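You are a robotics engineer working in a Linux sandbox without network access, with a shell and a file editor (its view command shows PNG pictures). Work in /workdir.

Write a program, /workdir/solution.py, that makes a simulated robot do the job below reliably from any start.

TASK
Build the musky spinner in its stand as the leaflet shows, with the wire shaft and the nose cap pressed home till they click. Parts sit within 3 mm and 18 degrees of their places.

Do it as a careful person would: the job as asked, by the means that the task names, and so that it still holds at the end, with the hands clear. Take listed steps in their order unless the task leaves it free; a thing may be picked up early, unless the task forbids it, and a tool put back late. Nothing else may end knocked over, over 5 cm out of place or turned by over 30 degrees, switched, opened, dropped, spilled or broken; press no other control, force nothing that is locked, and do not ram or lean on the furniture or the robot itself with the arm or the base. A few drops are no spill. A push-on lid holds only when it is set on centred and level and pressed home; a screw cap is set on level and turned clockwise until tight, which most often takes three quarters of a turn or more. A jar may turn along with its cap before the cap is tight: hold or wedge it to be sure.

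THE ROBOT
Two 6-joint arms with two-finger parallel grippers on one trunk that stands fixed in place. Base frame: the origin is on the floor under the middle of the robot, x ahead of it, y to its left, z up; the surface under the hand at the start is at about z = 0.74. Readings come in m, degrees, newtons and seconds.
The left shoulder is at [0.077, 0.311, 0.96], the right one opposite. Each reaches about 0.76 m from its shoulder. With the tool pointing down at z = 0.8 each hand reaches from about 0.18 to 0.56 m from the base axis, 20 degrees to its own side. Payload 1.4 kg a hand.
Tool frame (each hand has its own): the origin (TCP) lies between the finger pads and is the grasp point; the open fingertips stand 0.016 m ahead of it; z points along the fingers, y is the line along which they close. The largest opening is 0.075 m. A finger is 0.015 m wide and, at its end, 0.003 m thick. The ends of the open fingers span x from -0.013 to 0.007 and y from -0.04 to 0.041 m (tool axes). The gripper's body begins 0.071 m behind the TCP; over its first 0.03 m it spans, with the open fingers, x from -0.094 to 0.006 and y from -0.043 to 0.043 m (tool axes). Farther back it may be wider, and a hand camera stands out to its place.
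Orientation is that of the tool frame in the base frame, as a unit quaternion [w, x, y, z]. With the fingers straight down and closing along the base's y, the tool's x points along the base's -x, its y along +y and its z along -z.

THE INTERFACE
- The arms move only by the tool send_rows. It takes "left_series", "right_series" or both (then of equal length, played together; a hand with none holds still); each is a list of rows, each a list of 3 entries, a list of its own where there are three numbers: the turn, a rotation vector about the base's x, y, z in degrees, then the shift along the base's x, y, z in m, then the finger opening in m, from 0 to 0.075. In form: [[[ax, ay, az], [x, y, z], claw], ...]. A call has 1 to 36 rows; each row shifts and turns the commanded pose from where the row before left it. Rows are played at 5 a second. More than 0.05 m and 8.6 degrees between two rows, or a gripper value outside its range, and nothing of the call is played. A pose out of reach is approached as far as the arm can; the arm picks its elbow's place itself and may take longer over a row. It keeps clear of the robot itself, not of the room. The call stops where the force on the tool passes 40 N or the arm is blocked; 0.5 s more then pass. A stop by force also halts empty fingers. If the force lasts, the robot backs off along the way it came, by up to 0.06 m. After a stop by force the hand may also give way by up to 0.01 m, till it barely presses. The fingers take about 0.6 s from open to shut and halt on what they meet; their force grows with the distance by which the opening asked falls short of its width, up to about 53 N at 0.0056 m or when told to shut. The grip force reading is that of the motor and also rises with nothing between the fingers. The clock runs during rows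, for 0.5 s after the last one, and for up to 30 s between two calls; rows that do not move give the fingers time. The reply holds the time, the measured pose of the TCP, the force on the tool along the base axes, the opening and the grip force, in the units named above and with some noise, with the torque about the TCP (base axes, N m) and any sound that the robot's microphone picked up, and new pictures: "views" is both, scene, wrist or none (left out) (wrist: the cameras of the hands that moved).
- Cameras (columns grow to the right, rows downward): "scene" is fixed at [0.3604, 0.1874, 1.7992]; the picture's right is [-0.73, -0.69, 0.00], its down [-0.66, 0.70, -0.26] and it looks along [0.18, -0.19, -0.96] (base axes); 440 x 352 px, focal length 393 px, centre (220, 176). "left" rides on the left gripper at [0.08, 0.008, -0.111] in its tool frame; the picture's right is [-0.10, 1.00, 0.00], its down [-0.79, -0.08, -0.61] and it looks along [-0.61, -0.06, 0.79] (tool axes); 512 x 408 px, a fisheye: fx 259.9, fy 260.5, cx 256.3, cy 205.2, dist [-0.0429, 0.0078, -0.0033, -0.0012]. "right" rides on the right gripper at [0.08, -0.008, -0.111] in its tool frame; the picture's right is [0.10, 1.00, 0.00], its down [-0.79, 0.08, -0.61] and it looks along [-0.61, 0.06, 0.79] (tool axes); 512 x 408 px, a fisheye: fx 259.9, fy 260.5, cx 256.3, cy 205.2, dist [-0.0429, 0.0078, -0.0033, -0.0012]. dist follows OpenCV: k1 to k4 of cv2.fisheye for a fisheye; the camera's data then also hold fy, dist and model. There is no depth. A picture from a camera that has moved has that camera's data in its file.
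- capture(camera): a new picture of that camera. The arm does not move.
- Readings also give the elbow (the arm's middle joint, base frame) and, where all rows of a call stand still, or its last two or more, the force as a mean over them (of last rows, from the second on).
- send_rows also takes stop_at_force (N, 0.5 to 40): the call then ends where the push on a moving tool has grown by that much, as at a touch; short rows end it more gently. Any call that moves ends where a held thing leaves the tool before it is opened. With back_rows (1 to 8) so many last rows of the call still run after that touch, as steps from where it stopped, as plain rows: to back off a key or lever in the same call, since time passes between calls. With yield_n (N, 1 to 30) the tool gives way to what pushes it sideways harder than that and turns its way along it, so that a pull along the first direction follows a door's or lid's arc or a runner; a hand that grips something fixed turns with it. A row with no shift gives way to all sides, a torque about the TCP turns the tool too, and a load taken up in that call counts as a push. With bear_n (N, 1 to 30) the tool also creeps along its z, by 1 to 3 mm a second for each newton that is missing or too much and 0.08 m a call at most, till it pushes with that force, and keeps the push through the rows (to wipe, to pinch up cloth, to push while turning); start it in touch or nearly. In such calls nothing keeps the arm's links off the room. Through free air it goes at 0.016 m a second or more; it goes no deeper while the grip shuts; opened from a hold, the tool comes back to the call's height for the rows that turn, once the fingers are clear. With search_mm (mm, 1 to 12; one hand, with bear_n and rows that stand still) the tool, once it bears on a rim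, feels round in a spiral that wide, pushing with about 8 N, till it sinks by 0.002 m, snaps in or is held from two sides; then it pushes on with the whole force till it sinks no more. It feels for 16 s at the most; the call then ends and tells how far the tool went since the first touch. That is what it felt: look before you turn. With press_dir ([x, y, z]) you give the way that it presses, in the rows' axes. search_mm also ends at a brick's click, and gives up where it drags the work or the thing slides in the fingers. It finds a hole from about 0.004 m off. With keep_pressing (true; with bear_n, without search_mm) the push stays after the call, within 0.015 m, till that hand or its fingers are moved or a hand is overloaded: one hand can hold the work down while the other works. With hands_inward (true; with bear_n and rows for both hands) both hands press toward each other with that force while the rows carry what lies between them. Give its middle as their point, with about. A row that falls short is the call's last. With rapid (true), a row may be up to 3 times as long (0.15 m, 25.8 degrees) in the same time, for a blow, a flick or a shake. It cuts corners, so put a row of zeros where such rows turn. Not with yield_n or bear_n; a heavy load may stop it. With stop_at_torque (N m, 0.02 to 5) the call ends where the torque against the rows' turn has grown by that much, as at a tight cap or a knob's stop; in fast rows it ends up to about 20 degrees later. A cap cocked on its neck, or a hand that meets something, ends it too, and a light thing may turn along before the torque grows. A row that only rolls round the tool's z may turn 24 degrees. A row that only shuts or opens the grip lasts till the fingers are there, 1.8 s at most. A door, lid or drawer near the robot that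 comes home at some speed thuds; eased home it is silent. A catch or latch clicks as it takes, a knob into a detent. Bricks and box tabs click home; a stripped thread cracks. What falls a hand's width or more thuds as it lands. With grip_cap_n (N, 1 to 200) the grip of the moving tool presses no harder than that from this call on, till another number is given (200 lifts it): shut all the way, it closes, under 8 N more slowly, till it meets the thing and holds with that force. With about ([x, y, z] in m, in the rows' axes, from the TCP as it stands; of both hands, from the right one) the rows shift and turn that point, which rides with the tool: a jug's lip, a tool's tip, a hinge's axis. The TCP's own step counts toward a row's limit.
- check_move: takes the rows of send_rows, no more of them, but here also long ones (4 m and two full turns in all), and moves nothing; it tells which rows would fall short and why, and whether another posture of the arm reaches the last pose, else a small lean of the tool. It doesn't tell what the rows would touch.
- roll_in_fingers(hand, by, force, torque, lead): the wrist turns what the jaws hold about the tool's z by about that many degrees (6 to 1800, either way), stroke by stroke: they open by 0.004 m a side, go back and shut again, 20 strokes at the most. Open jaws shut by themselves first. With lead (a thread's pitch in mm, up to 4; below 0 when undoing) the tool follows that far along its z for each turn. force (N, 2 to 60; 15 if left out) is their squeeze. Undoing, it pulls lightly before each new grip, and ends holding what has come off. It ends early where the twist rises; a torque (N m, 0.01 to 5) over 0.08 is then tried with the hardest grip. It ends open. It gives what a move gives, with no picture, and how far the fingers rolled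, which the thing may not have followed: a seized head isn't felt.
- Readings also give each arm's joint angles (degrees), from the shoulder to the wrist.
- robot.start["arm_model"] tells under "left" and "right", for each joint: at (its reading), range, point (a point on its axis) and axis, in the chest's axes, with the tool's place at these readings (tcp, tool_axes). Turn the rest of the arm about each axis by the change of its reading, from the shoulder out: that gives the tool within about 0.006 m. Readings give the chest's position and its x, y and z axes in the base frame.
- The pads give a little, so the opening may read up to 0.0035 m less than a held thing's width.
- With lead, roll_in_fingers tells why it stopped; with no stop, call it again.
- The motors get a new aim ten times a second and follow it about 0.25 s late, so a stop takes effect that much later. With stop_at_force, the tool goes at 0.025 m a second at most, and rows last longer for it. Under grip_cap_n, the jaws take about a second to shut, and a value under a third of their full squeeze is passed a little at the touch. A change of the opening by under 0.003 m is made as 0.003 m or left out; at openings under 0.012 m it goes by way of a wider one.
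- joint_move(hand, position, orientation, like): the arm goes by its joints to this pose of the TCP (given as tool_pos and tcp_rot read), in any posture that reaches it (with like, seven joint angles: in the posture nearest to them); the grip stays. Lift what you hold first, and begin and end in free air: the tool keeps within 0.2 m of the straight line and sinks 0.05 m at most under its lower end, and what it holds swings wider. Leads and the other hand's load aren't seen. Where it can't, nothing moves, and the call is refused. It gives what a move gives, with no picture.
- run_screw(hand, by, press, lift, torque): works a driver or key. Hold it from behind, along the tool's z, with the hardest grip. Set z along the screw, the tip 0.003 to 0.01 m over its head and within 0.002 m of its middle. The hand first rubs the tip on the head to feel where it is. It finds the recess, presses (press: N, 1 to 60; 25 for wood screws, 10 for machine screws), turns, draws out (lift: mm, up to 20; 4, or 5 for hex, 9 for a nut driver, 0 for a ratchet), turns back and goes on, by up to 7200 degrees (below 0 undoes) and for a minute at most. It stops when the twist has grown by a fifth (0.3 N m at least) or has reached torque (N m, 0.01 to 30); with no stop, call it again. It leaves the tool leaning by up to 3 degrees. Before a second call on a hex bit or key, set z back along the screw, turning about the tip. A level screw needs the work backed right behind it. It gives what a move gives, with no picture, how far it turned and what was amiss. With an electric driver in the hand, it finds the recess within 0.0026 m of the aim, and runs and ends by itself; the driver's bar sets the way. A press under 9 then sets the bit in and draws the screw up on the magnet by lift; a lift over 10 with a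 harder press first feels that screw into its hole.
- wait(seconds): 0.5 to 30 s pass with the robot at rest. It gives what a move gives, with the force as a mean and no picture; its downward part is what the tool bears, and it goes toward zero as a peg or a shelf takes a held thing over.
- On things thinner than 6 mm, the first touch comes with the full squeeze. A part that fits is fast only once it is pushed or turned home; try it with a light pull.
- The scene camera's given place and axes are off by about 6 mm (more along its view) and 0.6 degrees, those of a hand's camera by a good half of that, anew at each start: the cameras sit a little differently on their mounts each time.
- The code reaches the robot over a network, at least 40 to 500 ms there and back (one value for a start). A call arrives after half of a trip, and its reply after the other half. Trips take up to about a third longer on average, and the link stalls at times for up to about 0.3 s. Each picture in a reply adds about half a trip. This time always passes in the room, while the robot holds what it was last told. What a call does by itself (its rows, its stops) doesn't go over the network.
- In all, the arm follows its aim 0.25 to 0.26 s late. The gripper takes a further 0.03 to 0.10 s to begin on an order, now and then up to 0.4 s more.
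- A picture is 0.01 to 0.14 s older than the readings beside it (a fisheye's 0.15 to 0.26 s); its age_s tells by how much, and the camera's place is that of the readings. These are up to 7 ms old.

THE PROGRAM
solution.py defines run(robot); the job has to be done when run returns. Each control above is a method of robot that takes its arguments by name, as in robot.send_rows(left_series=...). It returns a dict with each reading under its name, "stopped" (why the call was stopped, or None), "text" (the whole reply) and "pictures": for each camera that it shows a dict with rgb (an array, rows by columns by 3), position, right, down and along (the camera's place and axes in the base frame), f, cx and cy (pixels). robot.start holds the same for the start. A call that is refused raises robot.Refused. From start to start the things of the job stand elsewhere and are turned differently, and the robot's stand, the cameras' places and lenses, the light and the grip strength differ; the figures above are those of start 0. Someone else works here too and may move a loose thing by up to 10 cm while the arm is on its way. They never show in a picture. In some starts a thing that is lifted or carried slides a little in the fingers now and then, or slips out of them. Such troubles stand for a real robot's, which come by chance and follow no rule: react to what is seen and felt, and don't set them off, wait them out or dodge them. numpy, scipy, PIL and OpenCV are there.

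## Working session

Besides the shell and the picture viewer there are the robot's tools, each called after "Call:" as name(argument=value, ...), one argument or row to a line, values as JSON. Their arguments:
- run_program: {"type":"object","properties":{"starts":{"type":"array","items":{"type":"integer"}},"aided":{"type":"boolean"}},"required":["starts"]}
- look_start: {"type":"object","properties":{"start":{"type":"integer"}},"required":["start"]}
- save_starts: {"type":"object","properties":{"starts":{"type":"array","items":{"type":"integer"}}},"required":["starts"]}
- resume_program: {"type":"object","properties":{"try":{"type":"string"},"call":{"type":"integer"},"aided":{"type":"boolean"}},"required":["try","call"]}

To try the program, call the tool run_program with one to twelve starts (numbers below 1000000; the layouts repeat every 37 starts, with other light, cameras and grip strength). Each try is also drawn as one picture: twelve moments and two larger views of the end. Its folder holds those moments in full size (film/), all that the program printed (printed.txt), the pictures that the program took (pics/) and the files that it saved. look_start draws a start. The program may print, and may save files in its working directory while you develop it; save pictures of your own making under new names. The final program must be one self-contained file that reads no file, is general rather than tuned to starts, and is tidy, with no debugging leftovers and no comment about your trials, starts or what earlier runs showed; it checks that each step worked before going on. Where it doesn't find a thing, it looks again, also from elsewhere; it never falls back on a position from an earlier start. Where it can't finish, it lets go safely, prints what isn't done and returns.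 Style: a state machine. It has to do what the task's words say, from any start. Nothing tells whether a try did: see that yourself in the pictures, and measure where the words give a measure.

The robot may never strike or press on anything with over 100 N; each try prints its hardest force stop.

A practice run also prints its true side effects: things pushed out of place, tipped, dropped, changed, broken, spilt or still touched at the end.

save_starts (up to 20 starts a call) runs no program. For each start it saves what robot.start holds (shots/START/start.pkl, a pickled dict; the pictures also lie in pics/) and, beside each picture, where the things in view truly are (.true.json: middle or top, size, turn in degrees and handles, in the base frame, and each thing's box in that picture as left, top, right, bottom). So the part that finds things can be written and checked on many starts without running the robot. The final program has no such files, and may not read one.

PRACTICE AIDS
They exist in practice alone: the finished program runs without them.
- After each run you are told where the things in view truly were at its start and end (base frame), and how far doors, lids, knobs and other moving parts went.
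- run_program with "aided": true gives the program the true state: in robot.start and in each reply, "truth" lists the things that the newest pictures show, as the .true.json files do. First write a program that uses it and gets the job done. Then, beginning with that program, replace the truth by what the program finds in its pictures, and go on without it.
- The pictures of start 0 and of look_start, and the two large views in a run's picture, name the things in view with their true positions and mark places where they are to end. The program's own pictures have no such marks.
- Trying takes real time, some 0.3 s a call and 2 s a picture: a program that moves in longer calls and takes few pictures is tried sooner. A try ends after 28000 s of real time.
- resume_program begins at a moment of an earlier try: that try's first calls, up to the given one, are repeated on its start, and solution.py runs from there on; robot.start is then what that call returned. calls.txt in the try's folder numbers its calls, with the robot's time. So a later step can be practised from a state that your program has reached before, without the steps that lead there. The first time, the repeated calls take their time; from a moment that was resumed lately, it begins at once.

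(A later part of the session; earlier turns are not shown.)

View /workdir/runs/044_start211/film.png

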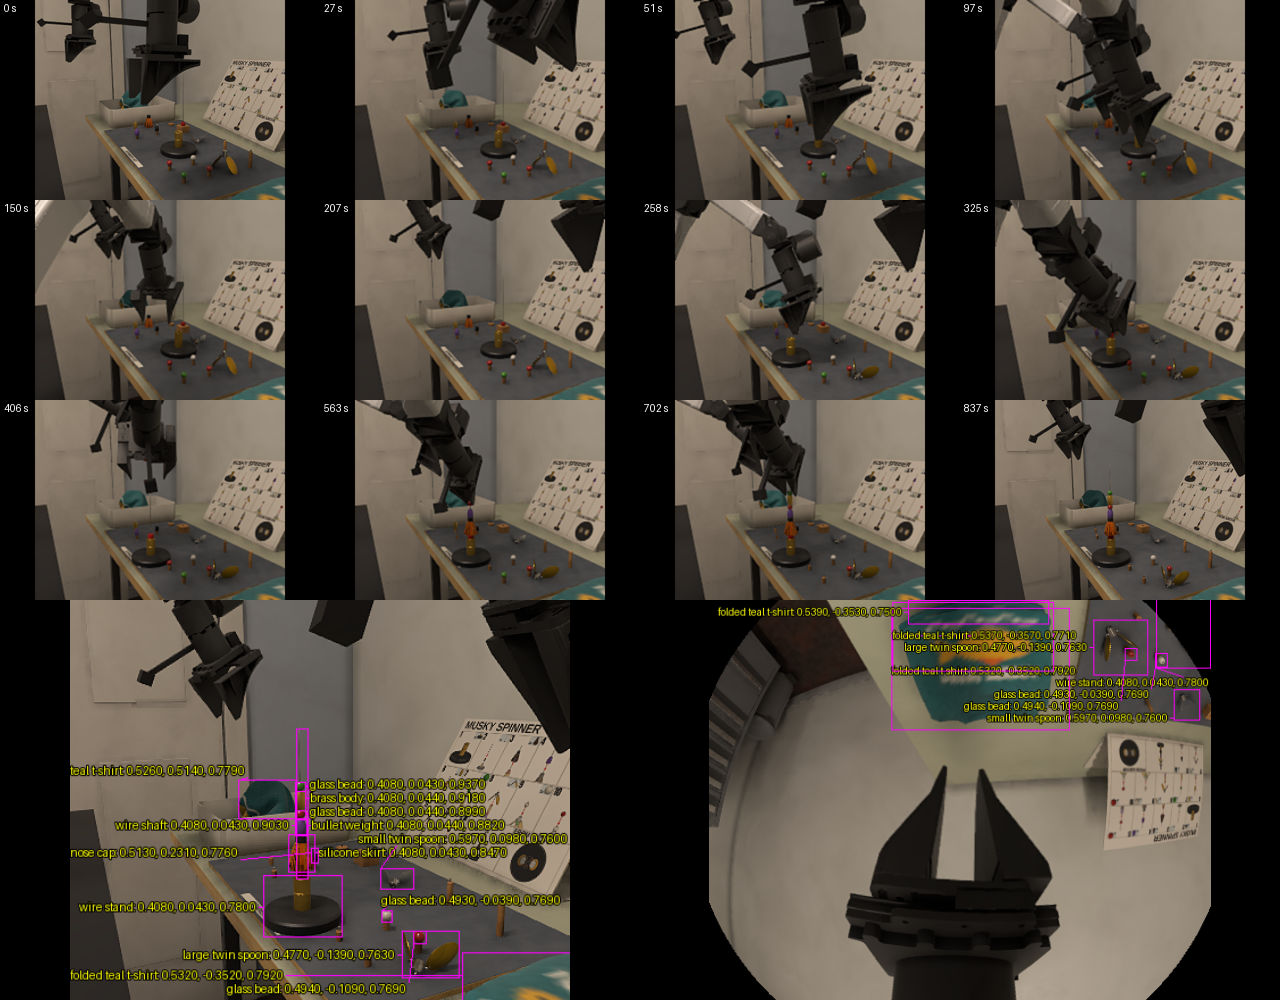

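```bash
cd /workdir && cat src/f_plan.py
```

```text
# ---------------------------------------------------------------- how to hold a part and where to put it

STANDOFF, LIFT, EASE = 30 * MM, 36 * MM, 4 * MM
MOST_ATTEMPTS = 12
TANG = 18.5 * MM
TIP = STAND.height + WIRE_LENGTH


def seat_height(design):
    """The height of a part's foot over the stand's foot, once it is built in."""
    if design is NOSE:
        return TIP - 10.5 * MM
    return STAND.height + sum(d.height for d in LEAFLET[:LEAFLET.index(design)])


def entry_height(design):
    """The height of a part's foot when it begins to enter."""
    return STAND.height + TANG if design is SHAFT else TIP


def hover_height(design):
    """The height of a part's foot at which all of it is well above what it goes onto."""
    return (STAND.height if design is SHAFT else TIP) - design.points[:, 2].min() + 16 * MM


def release_height(design, held):
    """How far down a part can be carried before the wire's tip comes near the palm."""
    seat = seat_height(design) + (0 if design in PRESSED else 2.5 * MM)
    along = np.arange(0, TIP - seat, 2 * MM)
    near = PALM.distance(apply(held, along[:, None] * UP)) < 6 * MM
    return TIP - along[near.argmax()] if near.any() and design is not SHAFT else seat


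class Grasp:
    """A way for one hand to take a part: the tool's axes R, and the point of the part that the pads meet.

    normal: that of the blade, if one is pinched. held: the part's pose in the tool's frame once it is gripped.
    The planner sets q, the joint angles just short of it, its cost, and whether it is at the limit of reach."""

    def __init__(self, hand, R, part, point, width, normal=None):
        self.hand, self.point, self.width, self.normal = hand, point, width, normal
        self.opening = width + (13 if normal is None else 17) * MM
        T = pose(apply(part, point) - R @ PAD, R)
        tips = apply(T, [(x, y * (self.opening / 2 + 0.002), 0.0137) for x in (-0.0045, 0.007) for y in (-1, 1)])
        self.short = max(0, (ground(tips) + 0.8 * MM - tips[:, 2]).max() / -R[2, 2])
        self.T = backed(T, self.short)
        self.approach = inverse(part) @ self.T
        self.held = self.closed(inverse(self.approach))
        self.q = self.cost = self.at_limit = None

    def closed(self, held):
        """Where the closing fingers take a part that lies like this between them."""
        point, R = apply(held, self.point), np.eye(3)
        if self.normal is not None:
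            normal = held[:3, :3] @ self.normal
            R = turn_onto(normal * np.sign(normal[1]), [0, 1, 0])
        return pose(point * [1, 0, 1], R) @ pose(-point) @ held


def body_grasps(hand, design, part, rolls):
    """Grasps across a part's bore, each with a cost."""
    for azimuth, (rank, lean), roll in itertools.product(range(0, 360, 10), enumerate(design.leans), rolls):
        R = part[:3, :3] @ tool_axes(azimuth * DEG, lean * DEG, roll * DEG)
        if R[2, 2] < -0.42 and abs(R[2, 1]) < 0.4:
            cost = 3 * abs(R[2, 1]) + (0.25 * rank if part[2, 2] > 0.7 else abs(lean - 85) / 30)
            yield cost, Grasp(hand, R, part, UP * design.pinch_height, design.width)


def blade_grasps(hand, design, part):
    """Grasps of a blade of a lying spoon by its faces, each with a cost. A flat, rolled hand reaches farthest."""
    pitches, rolls, shifts = (0, 15, 28, 38, 46, 52, 58), (*range(-45, 46, 15), 180), (0, -0.007, 0.007)
    if hand.span(part[:3, 3]) > 0.66:
        pitches, rolls, shifts = (38, 46, 52, 58, 64, 70), range(-90, 91, 10), shifts + (-0.011, 0.011)
    for blade in design.pieces[1:]:
        middle = blade.points.mean(0)
        along, _, normal = np.linalg.svd(blade.points - middle)[2]
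        heading = yaw_of(part[:3, :3] @ normal)
        for turn, pitch, roll in itertools.product(range(0, 360, 15), pitches, rolls):
            R = tool_axes(heading + turn * DEG, pitch * DEG, roll * DEG)
            askew = math.acos(min(1, abs(R[:, 1] @ part[:3, :3] @ normal))) / DEG
            if askew < 42 and (roll < 180 or pitch < 40) and (pitch or not roll):
                for shift in shifts:
                    yield (1 + (askew / 15) ** 2 + abs(shift) / 0.01 + pitch / 60,
                           Grasp(hand, R, part, middle + shift * along + 2 * MM * part[2, :3], 1.5 * MM, normal))


class Planner:
    """Chooses grasps and places that the arms can reach without touching anything."""

    def __init__(self, bench):
        self.bench = bench
        self.spoon_yaw, self.used, self.attempts = None, [], []

    def note_attempt(self, design, grasp):
        self.attempts.append((design, grasp.T))
        if sum(d is design for d, _ in self.attempts) > MOST_ATTEMPTS:
            raise Trouble(f'the {design.name} has been taken up too often')

    def repeats(self, design, grasp):
        """How often much the same grasp has been tried."""
        return sum(d is design and np.linalg.norm(difference(T, grasp.T) / np.repeat([0.015, 0.5], 3)) < 1
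                   for d, T in self.attempts)

    def grasps(self, design, part, suits=None):
        """Clear grasps of a part at that pose, the best first.

        suits gives a further cost for building the part in, or None; without it any grasp will do."""
        options = []
        for hand in self.bench.hands:
            if hand.span(part[:3, 3]) < 0.78:
                options += body_grasps(hand, design, part, (0,) if suits else (0, 180))
                if not suits and design.bladed and part[2, 2] < 0.7:
                    options += blade_grasps(hand, design, part)
        queue = []
        for k, (cost, grasp) in enumerate(options):
            if grasp.short < 2.6 * MM and grasp.hand.span(apply(grasp.T, WRIST)) < 0.63:
                repeats = self.repeats(design, grasp)
                if repeats < 2 or not suits:
                    heapq.heappush(queue, (cost + 2 * repeats, k, grasp))
        itself = [skin_of(self.bench.things[design].pieces, part)]

        @functools.cache
        def rooms(hand, opening, width):
            return (self.bench.room(hand, opening, [design], alone=True, extra=itself),
                    self.bench.room(hand, width + 4 * MM, [design], alone=True))

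        while queue:
            cost, k, grasp = heapq.heappop(queue)
            if grasp.cost is not None:
                yield grasp
                continue
            reached = grasp.q is not None
            if reached:
                further = suits(grasp) if suits else 0
            else:
                further = self.reach(grasp, *rooms(grasp.hand, grasp.opening, grasp.width))
            if further is not None:
                grasp.cost = cost + further if reached else None
                heapq.heappush(queue, (cost + further, k, grasp))

    @staticmethod
    def reach(grasp, room, closing):
        """Sets the joint angles just short of a grasp; gives a cost for posture and narrow gaps, or None.

        room is that of the open fingers, closing that of the nearly shut ones among the other things."""
        hand, q = grasp.hand, grasp.hand.solve(grasp.T)
        if q is None or min(room.of_tool(backed(grasp.T, s), EASE) for s in (0, 0.008, 0.018)) < 4.2 * MM:
            return None
        if closing.of_tool(grasp.T, EASE) < 4.2 * MM:
            return None
        ready, lifted = (hand.solve(T, q) for T in (backed(grasp.T, STANDOFF), shifted(grasp.T, LIFT * UP)))
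        if ready is None or lifted is None:
            return None
        gaps = np.array([room.of_arm(q, EASE), room.of_arm(ready)]) / MM
        if gaps[0] < 3 or gaps[1] < 6.5:
            return None
        grasp.q, grasp.at_limit = ready, min(q[2], ready[2], lifted[2]) < 40 * DEG
        return hand.chain.strain(q) + 0.5 * q[1] ** 2 + grasp.at_limit + np.maximum(0, [9, 16] - gaps) @ [0.25, 0.12]

    # -- at the stand

    def yaws(self, design):
        """The turns about the wire that suit a part, each with a cost: the spoons hang in line, left to right."""
        if design is LARGE_SPOON:
            return [((side + off) * DEG, abs(off) / 20) for side in (90, -90) for off in (0, -6, 6, -12, 12)]
        if design is SMALL_SPOON:
            along = math.pi / 2 if self.spoon_yaw is None else self.spoon_yaw
            return [(along + side + off * DEG, abs(off) / 4) for side in (0, math.pi) for off in (0, -5, 5)]
        return [(a * DEG, 0) for a in range(0, 360, 10)]

    def turn_at_stand(self, design, hand, held):
        """The least cost of building a held part in, and its turn about the wire then; None if it cannot be done."""
        place, lowest = self.bench.things[STAND].p, release_height(design, held)
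        options = []
        for yaw, extra in self.yaws(design):
            poses = [pose(place + UP * z, yawed(yaw)) @ inverse(held) for z in (hover_height(design), lowest)]
            swerve = abs(wrap(yaw_of(poses[0][:3, 2] + poses[0][:3, 0]) - hand.bearing(place)))
            if swerve < 80 * DEG:
                options.append((extra + swerve ** 2, yaw, poses))
        room = self.bench.room(hand, design.width + 13 * MM, [design, STAND], alone=True, cargo=False,
                               extra=[STAND.pieces[1].skin + place])
        turns = []
        for cost, yaw, poses in sorted(options, key=first):
            if turns and (design not in PRESSED or cost > min(turns)[0] - 0.5):
                break
            postures = [hand.solve(T) for T in poses]
            if all(q is not None for q in postures) and room.of_arm(postures[1]) > 8 * MM:
                cost += max(hand.chain.strain(q) for q in postures) + (lowest - seat_height(design)) / 0.1
                turns.append((cost + (0.25 * (32 - hand.strength(postures[1])) if design in PRESSED else 0), yaw))
        return min(turns, default=None)

    def building_grasp(self, design, part):
        """The best grasp with which a part at that pose can be built in, or None."""
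        def suits(grasp):
            turn = None if grasp.at_limit else self.turn_at_stand(design, grasp.hand, grasp.held)
            return turn and turn[0]

        return next(self.grasps(design, part, suits), None)

    def post(self, watcher, point, facing, elevations, swept):
        """Joint angles from which a hand sees a point closely while the other one works there, or None.

        facing: the heading of the working hand. swept: the points that it passes through."""
        room = self.bench.room(watcher, WIDE, alone=True, extra=swept)
        options = []
        for turn, distance, (rank, elevation), aside in itertools.product(
                range(45, 140, 10), (0.19, 0.215, 0.25, 0.3), enumerate(elevations), (0, -20, 20)):
            cost = abs(turn - 103) / 20 + distance / 0.03 + 0.4 * rank + abs(aside) / 40
            options.append((cost, facing - watcher.side * turn * DEG, distance, elevation * DEG, aside * DEG))
        fingers = gripper(WIDE)
        for _, heading, distance, elevation, aside in sorted(options):
            sight = yawed(heading) @ [math.cos(elevation), 0, -math.sin(elevation)]
            R = tool_axes(heading + aside, (68 if aside else 50) * DEG - elevation)
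            T = pose(point - distance * sight - R @ watcher.mount[:3, 3], R)
            rays = unit(apply(inverse(T), point + np.outer([-0.01, 0.01, 0.03], UP)) - watcher.mount[:3, 3])
            if all(np.isinf(f.meets(watcher.mount[:3, 3], rays)).all() for f in fingers) and room.of_tool(T) > 0.014:
                q = watcher.solve(T)
                if q is not None and room.of_arm(q) > 0.014:
                    return q
        return None

    # -- setting things elsewhere

    def awkwardness(self, places):
        """How far places of the stand lie outside the range in which both arms work well."""
        spans = np.array([hand.span(places) for hand in self.bench.hands])
        return np.maximum(spans - 0.5, 0.4 - spans).max(0)

    def clearance(self, places, *without):
        """The level distance from places to the nearest thing."""
        return cKDTree(self.bench.obstacles(*without)[:, :2]).query(np.asarray(places)[..., :2])[0]

    def neighbour(self, design):
        """The loose part that lies nearest to a part, and its distance."""
        things = self.bench.things
        skins = {d: skin_of(body.pieces, body.T) for d, body in things.items()}
        gaps = [(cdist(skins[design], skins[d]).min(), d) for d in things
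                if d not in (design, STAND) and not self.bench.seated(d)]
        return min(gaps, key=first, default=(np.inf, None))[::-1]

    def stand_place(self):
        """Where the stand should be, preferring places that are free of loose parts."""
        places = np.array([(x, y, 0) for x in range(-112, 100, 8) for y in range(-56, 57, 8)]) * MM
        places = places[self.clearance(places, STAND, SKIRT, LARGE_SPOON, SMALL_SPOON) > 0.066]
        cost = (self.awkwardness(places) + 0.025 * (self.clearance(places, STAND) < 0.07)
                + 0.05 * np.linalg.norm(places - self.bench.things[STAND].p, axis=1))
        return places[cost.argmin()]

    def free_places(self, design, near, hands, reserved=None):
        """Roomy places on the board within easy reach, the best first; those tried before count less."""
        places = np.array([(x, y, 0) for x in range(-135, 136, 15) for y in range(-240, 241, 15)]) * MM
        gaps = self.clearance(places, design)
        if reserved is not None:
            gaps = np.minimum(gaps, np.linalg.norm(places - reserved, axis=1) - 0.06)
        spans = np.min([np.abs(hand.span(places) - 0.42) for hand in hands], 0)
        cost = spans / 0.1 + np.linalg.norm(places - near, axis=1) / 0.5 - np.minimum(gaps, 0.07) / 0.02
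        cost += sum(np.linalg.norm(places - place, axis=1) < 0.035 for d, place in self.used if d is design)
        cost[gaps < 0.038] = np.inf
        chosen = []
        while len(chosen) < 6 and np.isfinite(cost.min()):
            chosen.append(places[cost.argmin()])
            cost[np.linalg.norm(places - chosen[-1], axis=1) < 0.04] = np.inf
        return chosen

    def can_set_down(self, design, grasp, T):
        postures = [grasp.hand.solve(T)]
        if postures[0] is None:
            return False
        postures += [grasp.hand.solve(P, postures[0]) for P in (backed(T, STANDOFF), shifted(T, LIFT * UP))]
        room = self.bench.room(grasp.hand, grasp.opening, [design], alone=True, cargo=False)
        return room.of_tool(T, EASE) > 4 * MM and all(q is not None and room.of_arm(q, EASE) > 3 * MM for q in postures)

    def shift(self, design, places, build=False):
        """A grasp of a thing, and the tool's pose that sets it down at one of the places.

        build: it is to lie there so that it can be taken and built in."""
        part = self.bench.things[design].T
        grasps = list(itertools.islice(self.grasps(design, part), 16))
        targets = []
        for (cost, level), (rank, place), turn in itertools.product(ways_to_rest(design, part[:3, :3]),
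                                                                    enumerate(places), range(-180, 180, 20)):
            target = resting(design, place, yawed(turn * DEG) @ level)
            outward = min(self.bench.hands, key=lambda hand: hand.span(place)).bearing(place)
            askew = abs(wrap(yaw_of(target[:3, 2]) - outward)) if level[2, 2] < 0.7 else 0
            targets.append((cost + askew + 0.3 * rank + abs(turn) / 200, len(targets), target))
        plans = []
        for _, _, target in sorted(targets):
            grasp = next((g for g in grasps if self.can_set_down(design, g, target @ inverse(g.held))), None)
            if grasp:
                then = self.building_grasp(design, target) if build else grasp
                plans.append((then.cost if then else 99, len(plans), grasp, target))
                if not build or min(plans)[0] < 1.5 + 0.25 * len(plans):
                    break
        if plans:
            _, _, grasp, target = min(plans)
            self.used.append((design, middle_of(design, target)))
            return grasp, target @ inverse(grasp.held)
        if not grasps or design is STAND:
            raise Trouble(f'the {design.name} cannot be taken')
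        return grasps[0], self.drop_off(design, grasps[0], grasps[0].held)

    def drop_off(self, design, grasp, held):
        """The tool's pose that lets a part go just over a free place, however it sits in the fingers."""
        hand = grasp.hand
        points = np.vstack([hand.hull(grasp.opening), apply(held, design.points)])
        for place, pitch, turn in itertools.product(self.free_places(design, grasp.T[:3, 3], [hand]),
                                                    (40, 20, 0), (0, 40, -40)):
            R = tool_axes(hand.bearing(place) + turn * DEG, pitch * DEG)
            T = pose(place - R @ PAD * [1, 1, 0] + UP * (5 * MM - (points @ R[2]).min()), R)
            if self.can_set_down(design, grasp, T):
                return T
        raise Trouble(f'there is no room to put the {design.name} down')
```

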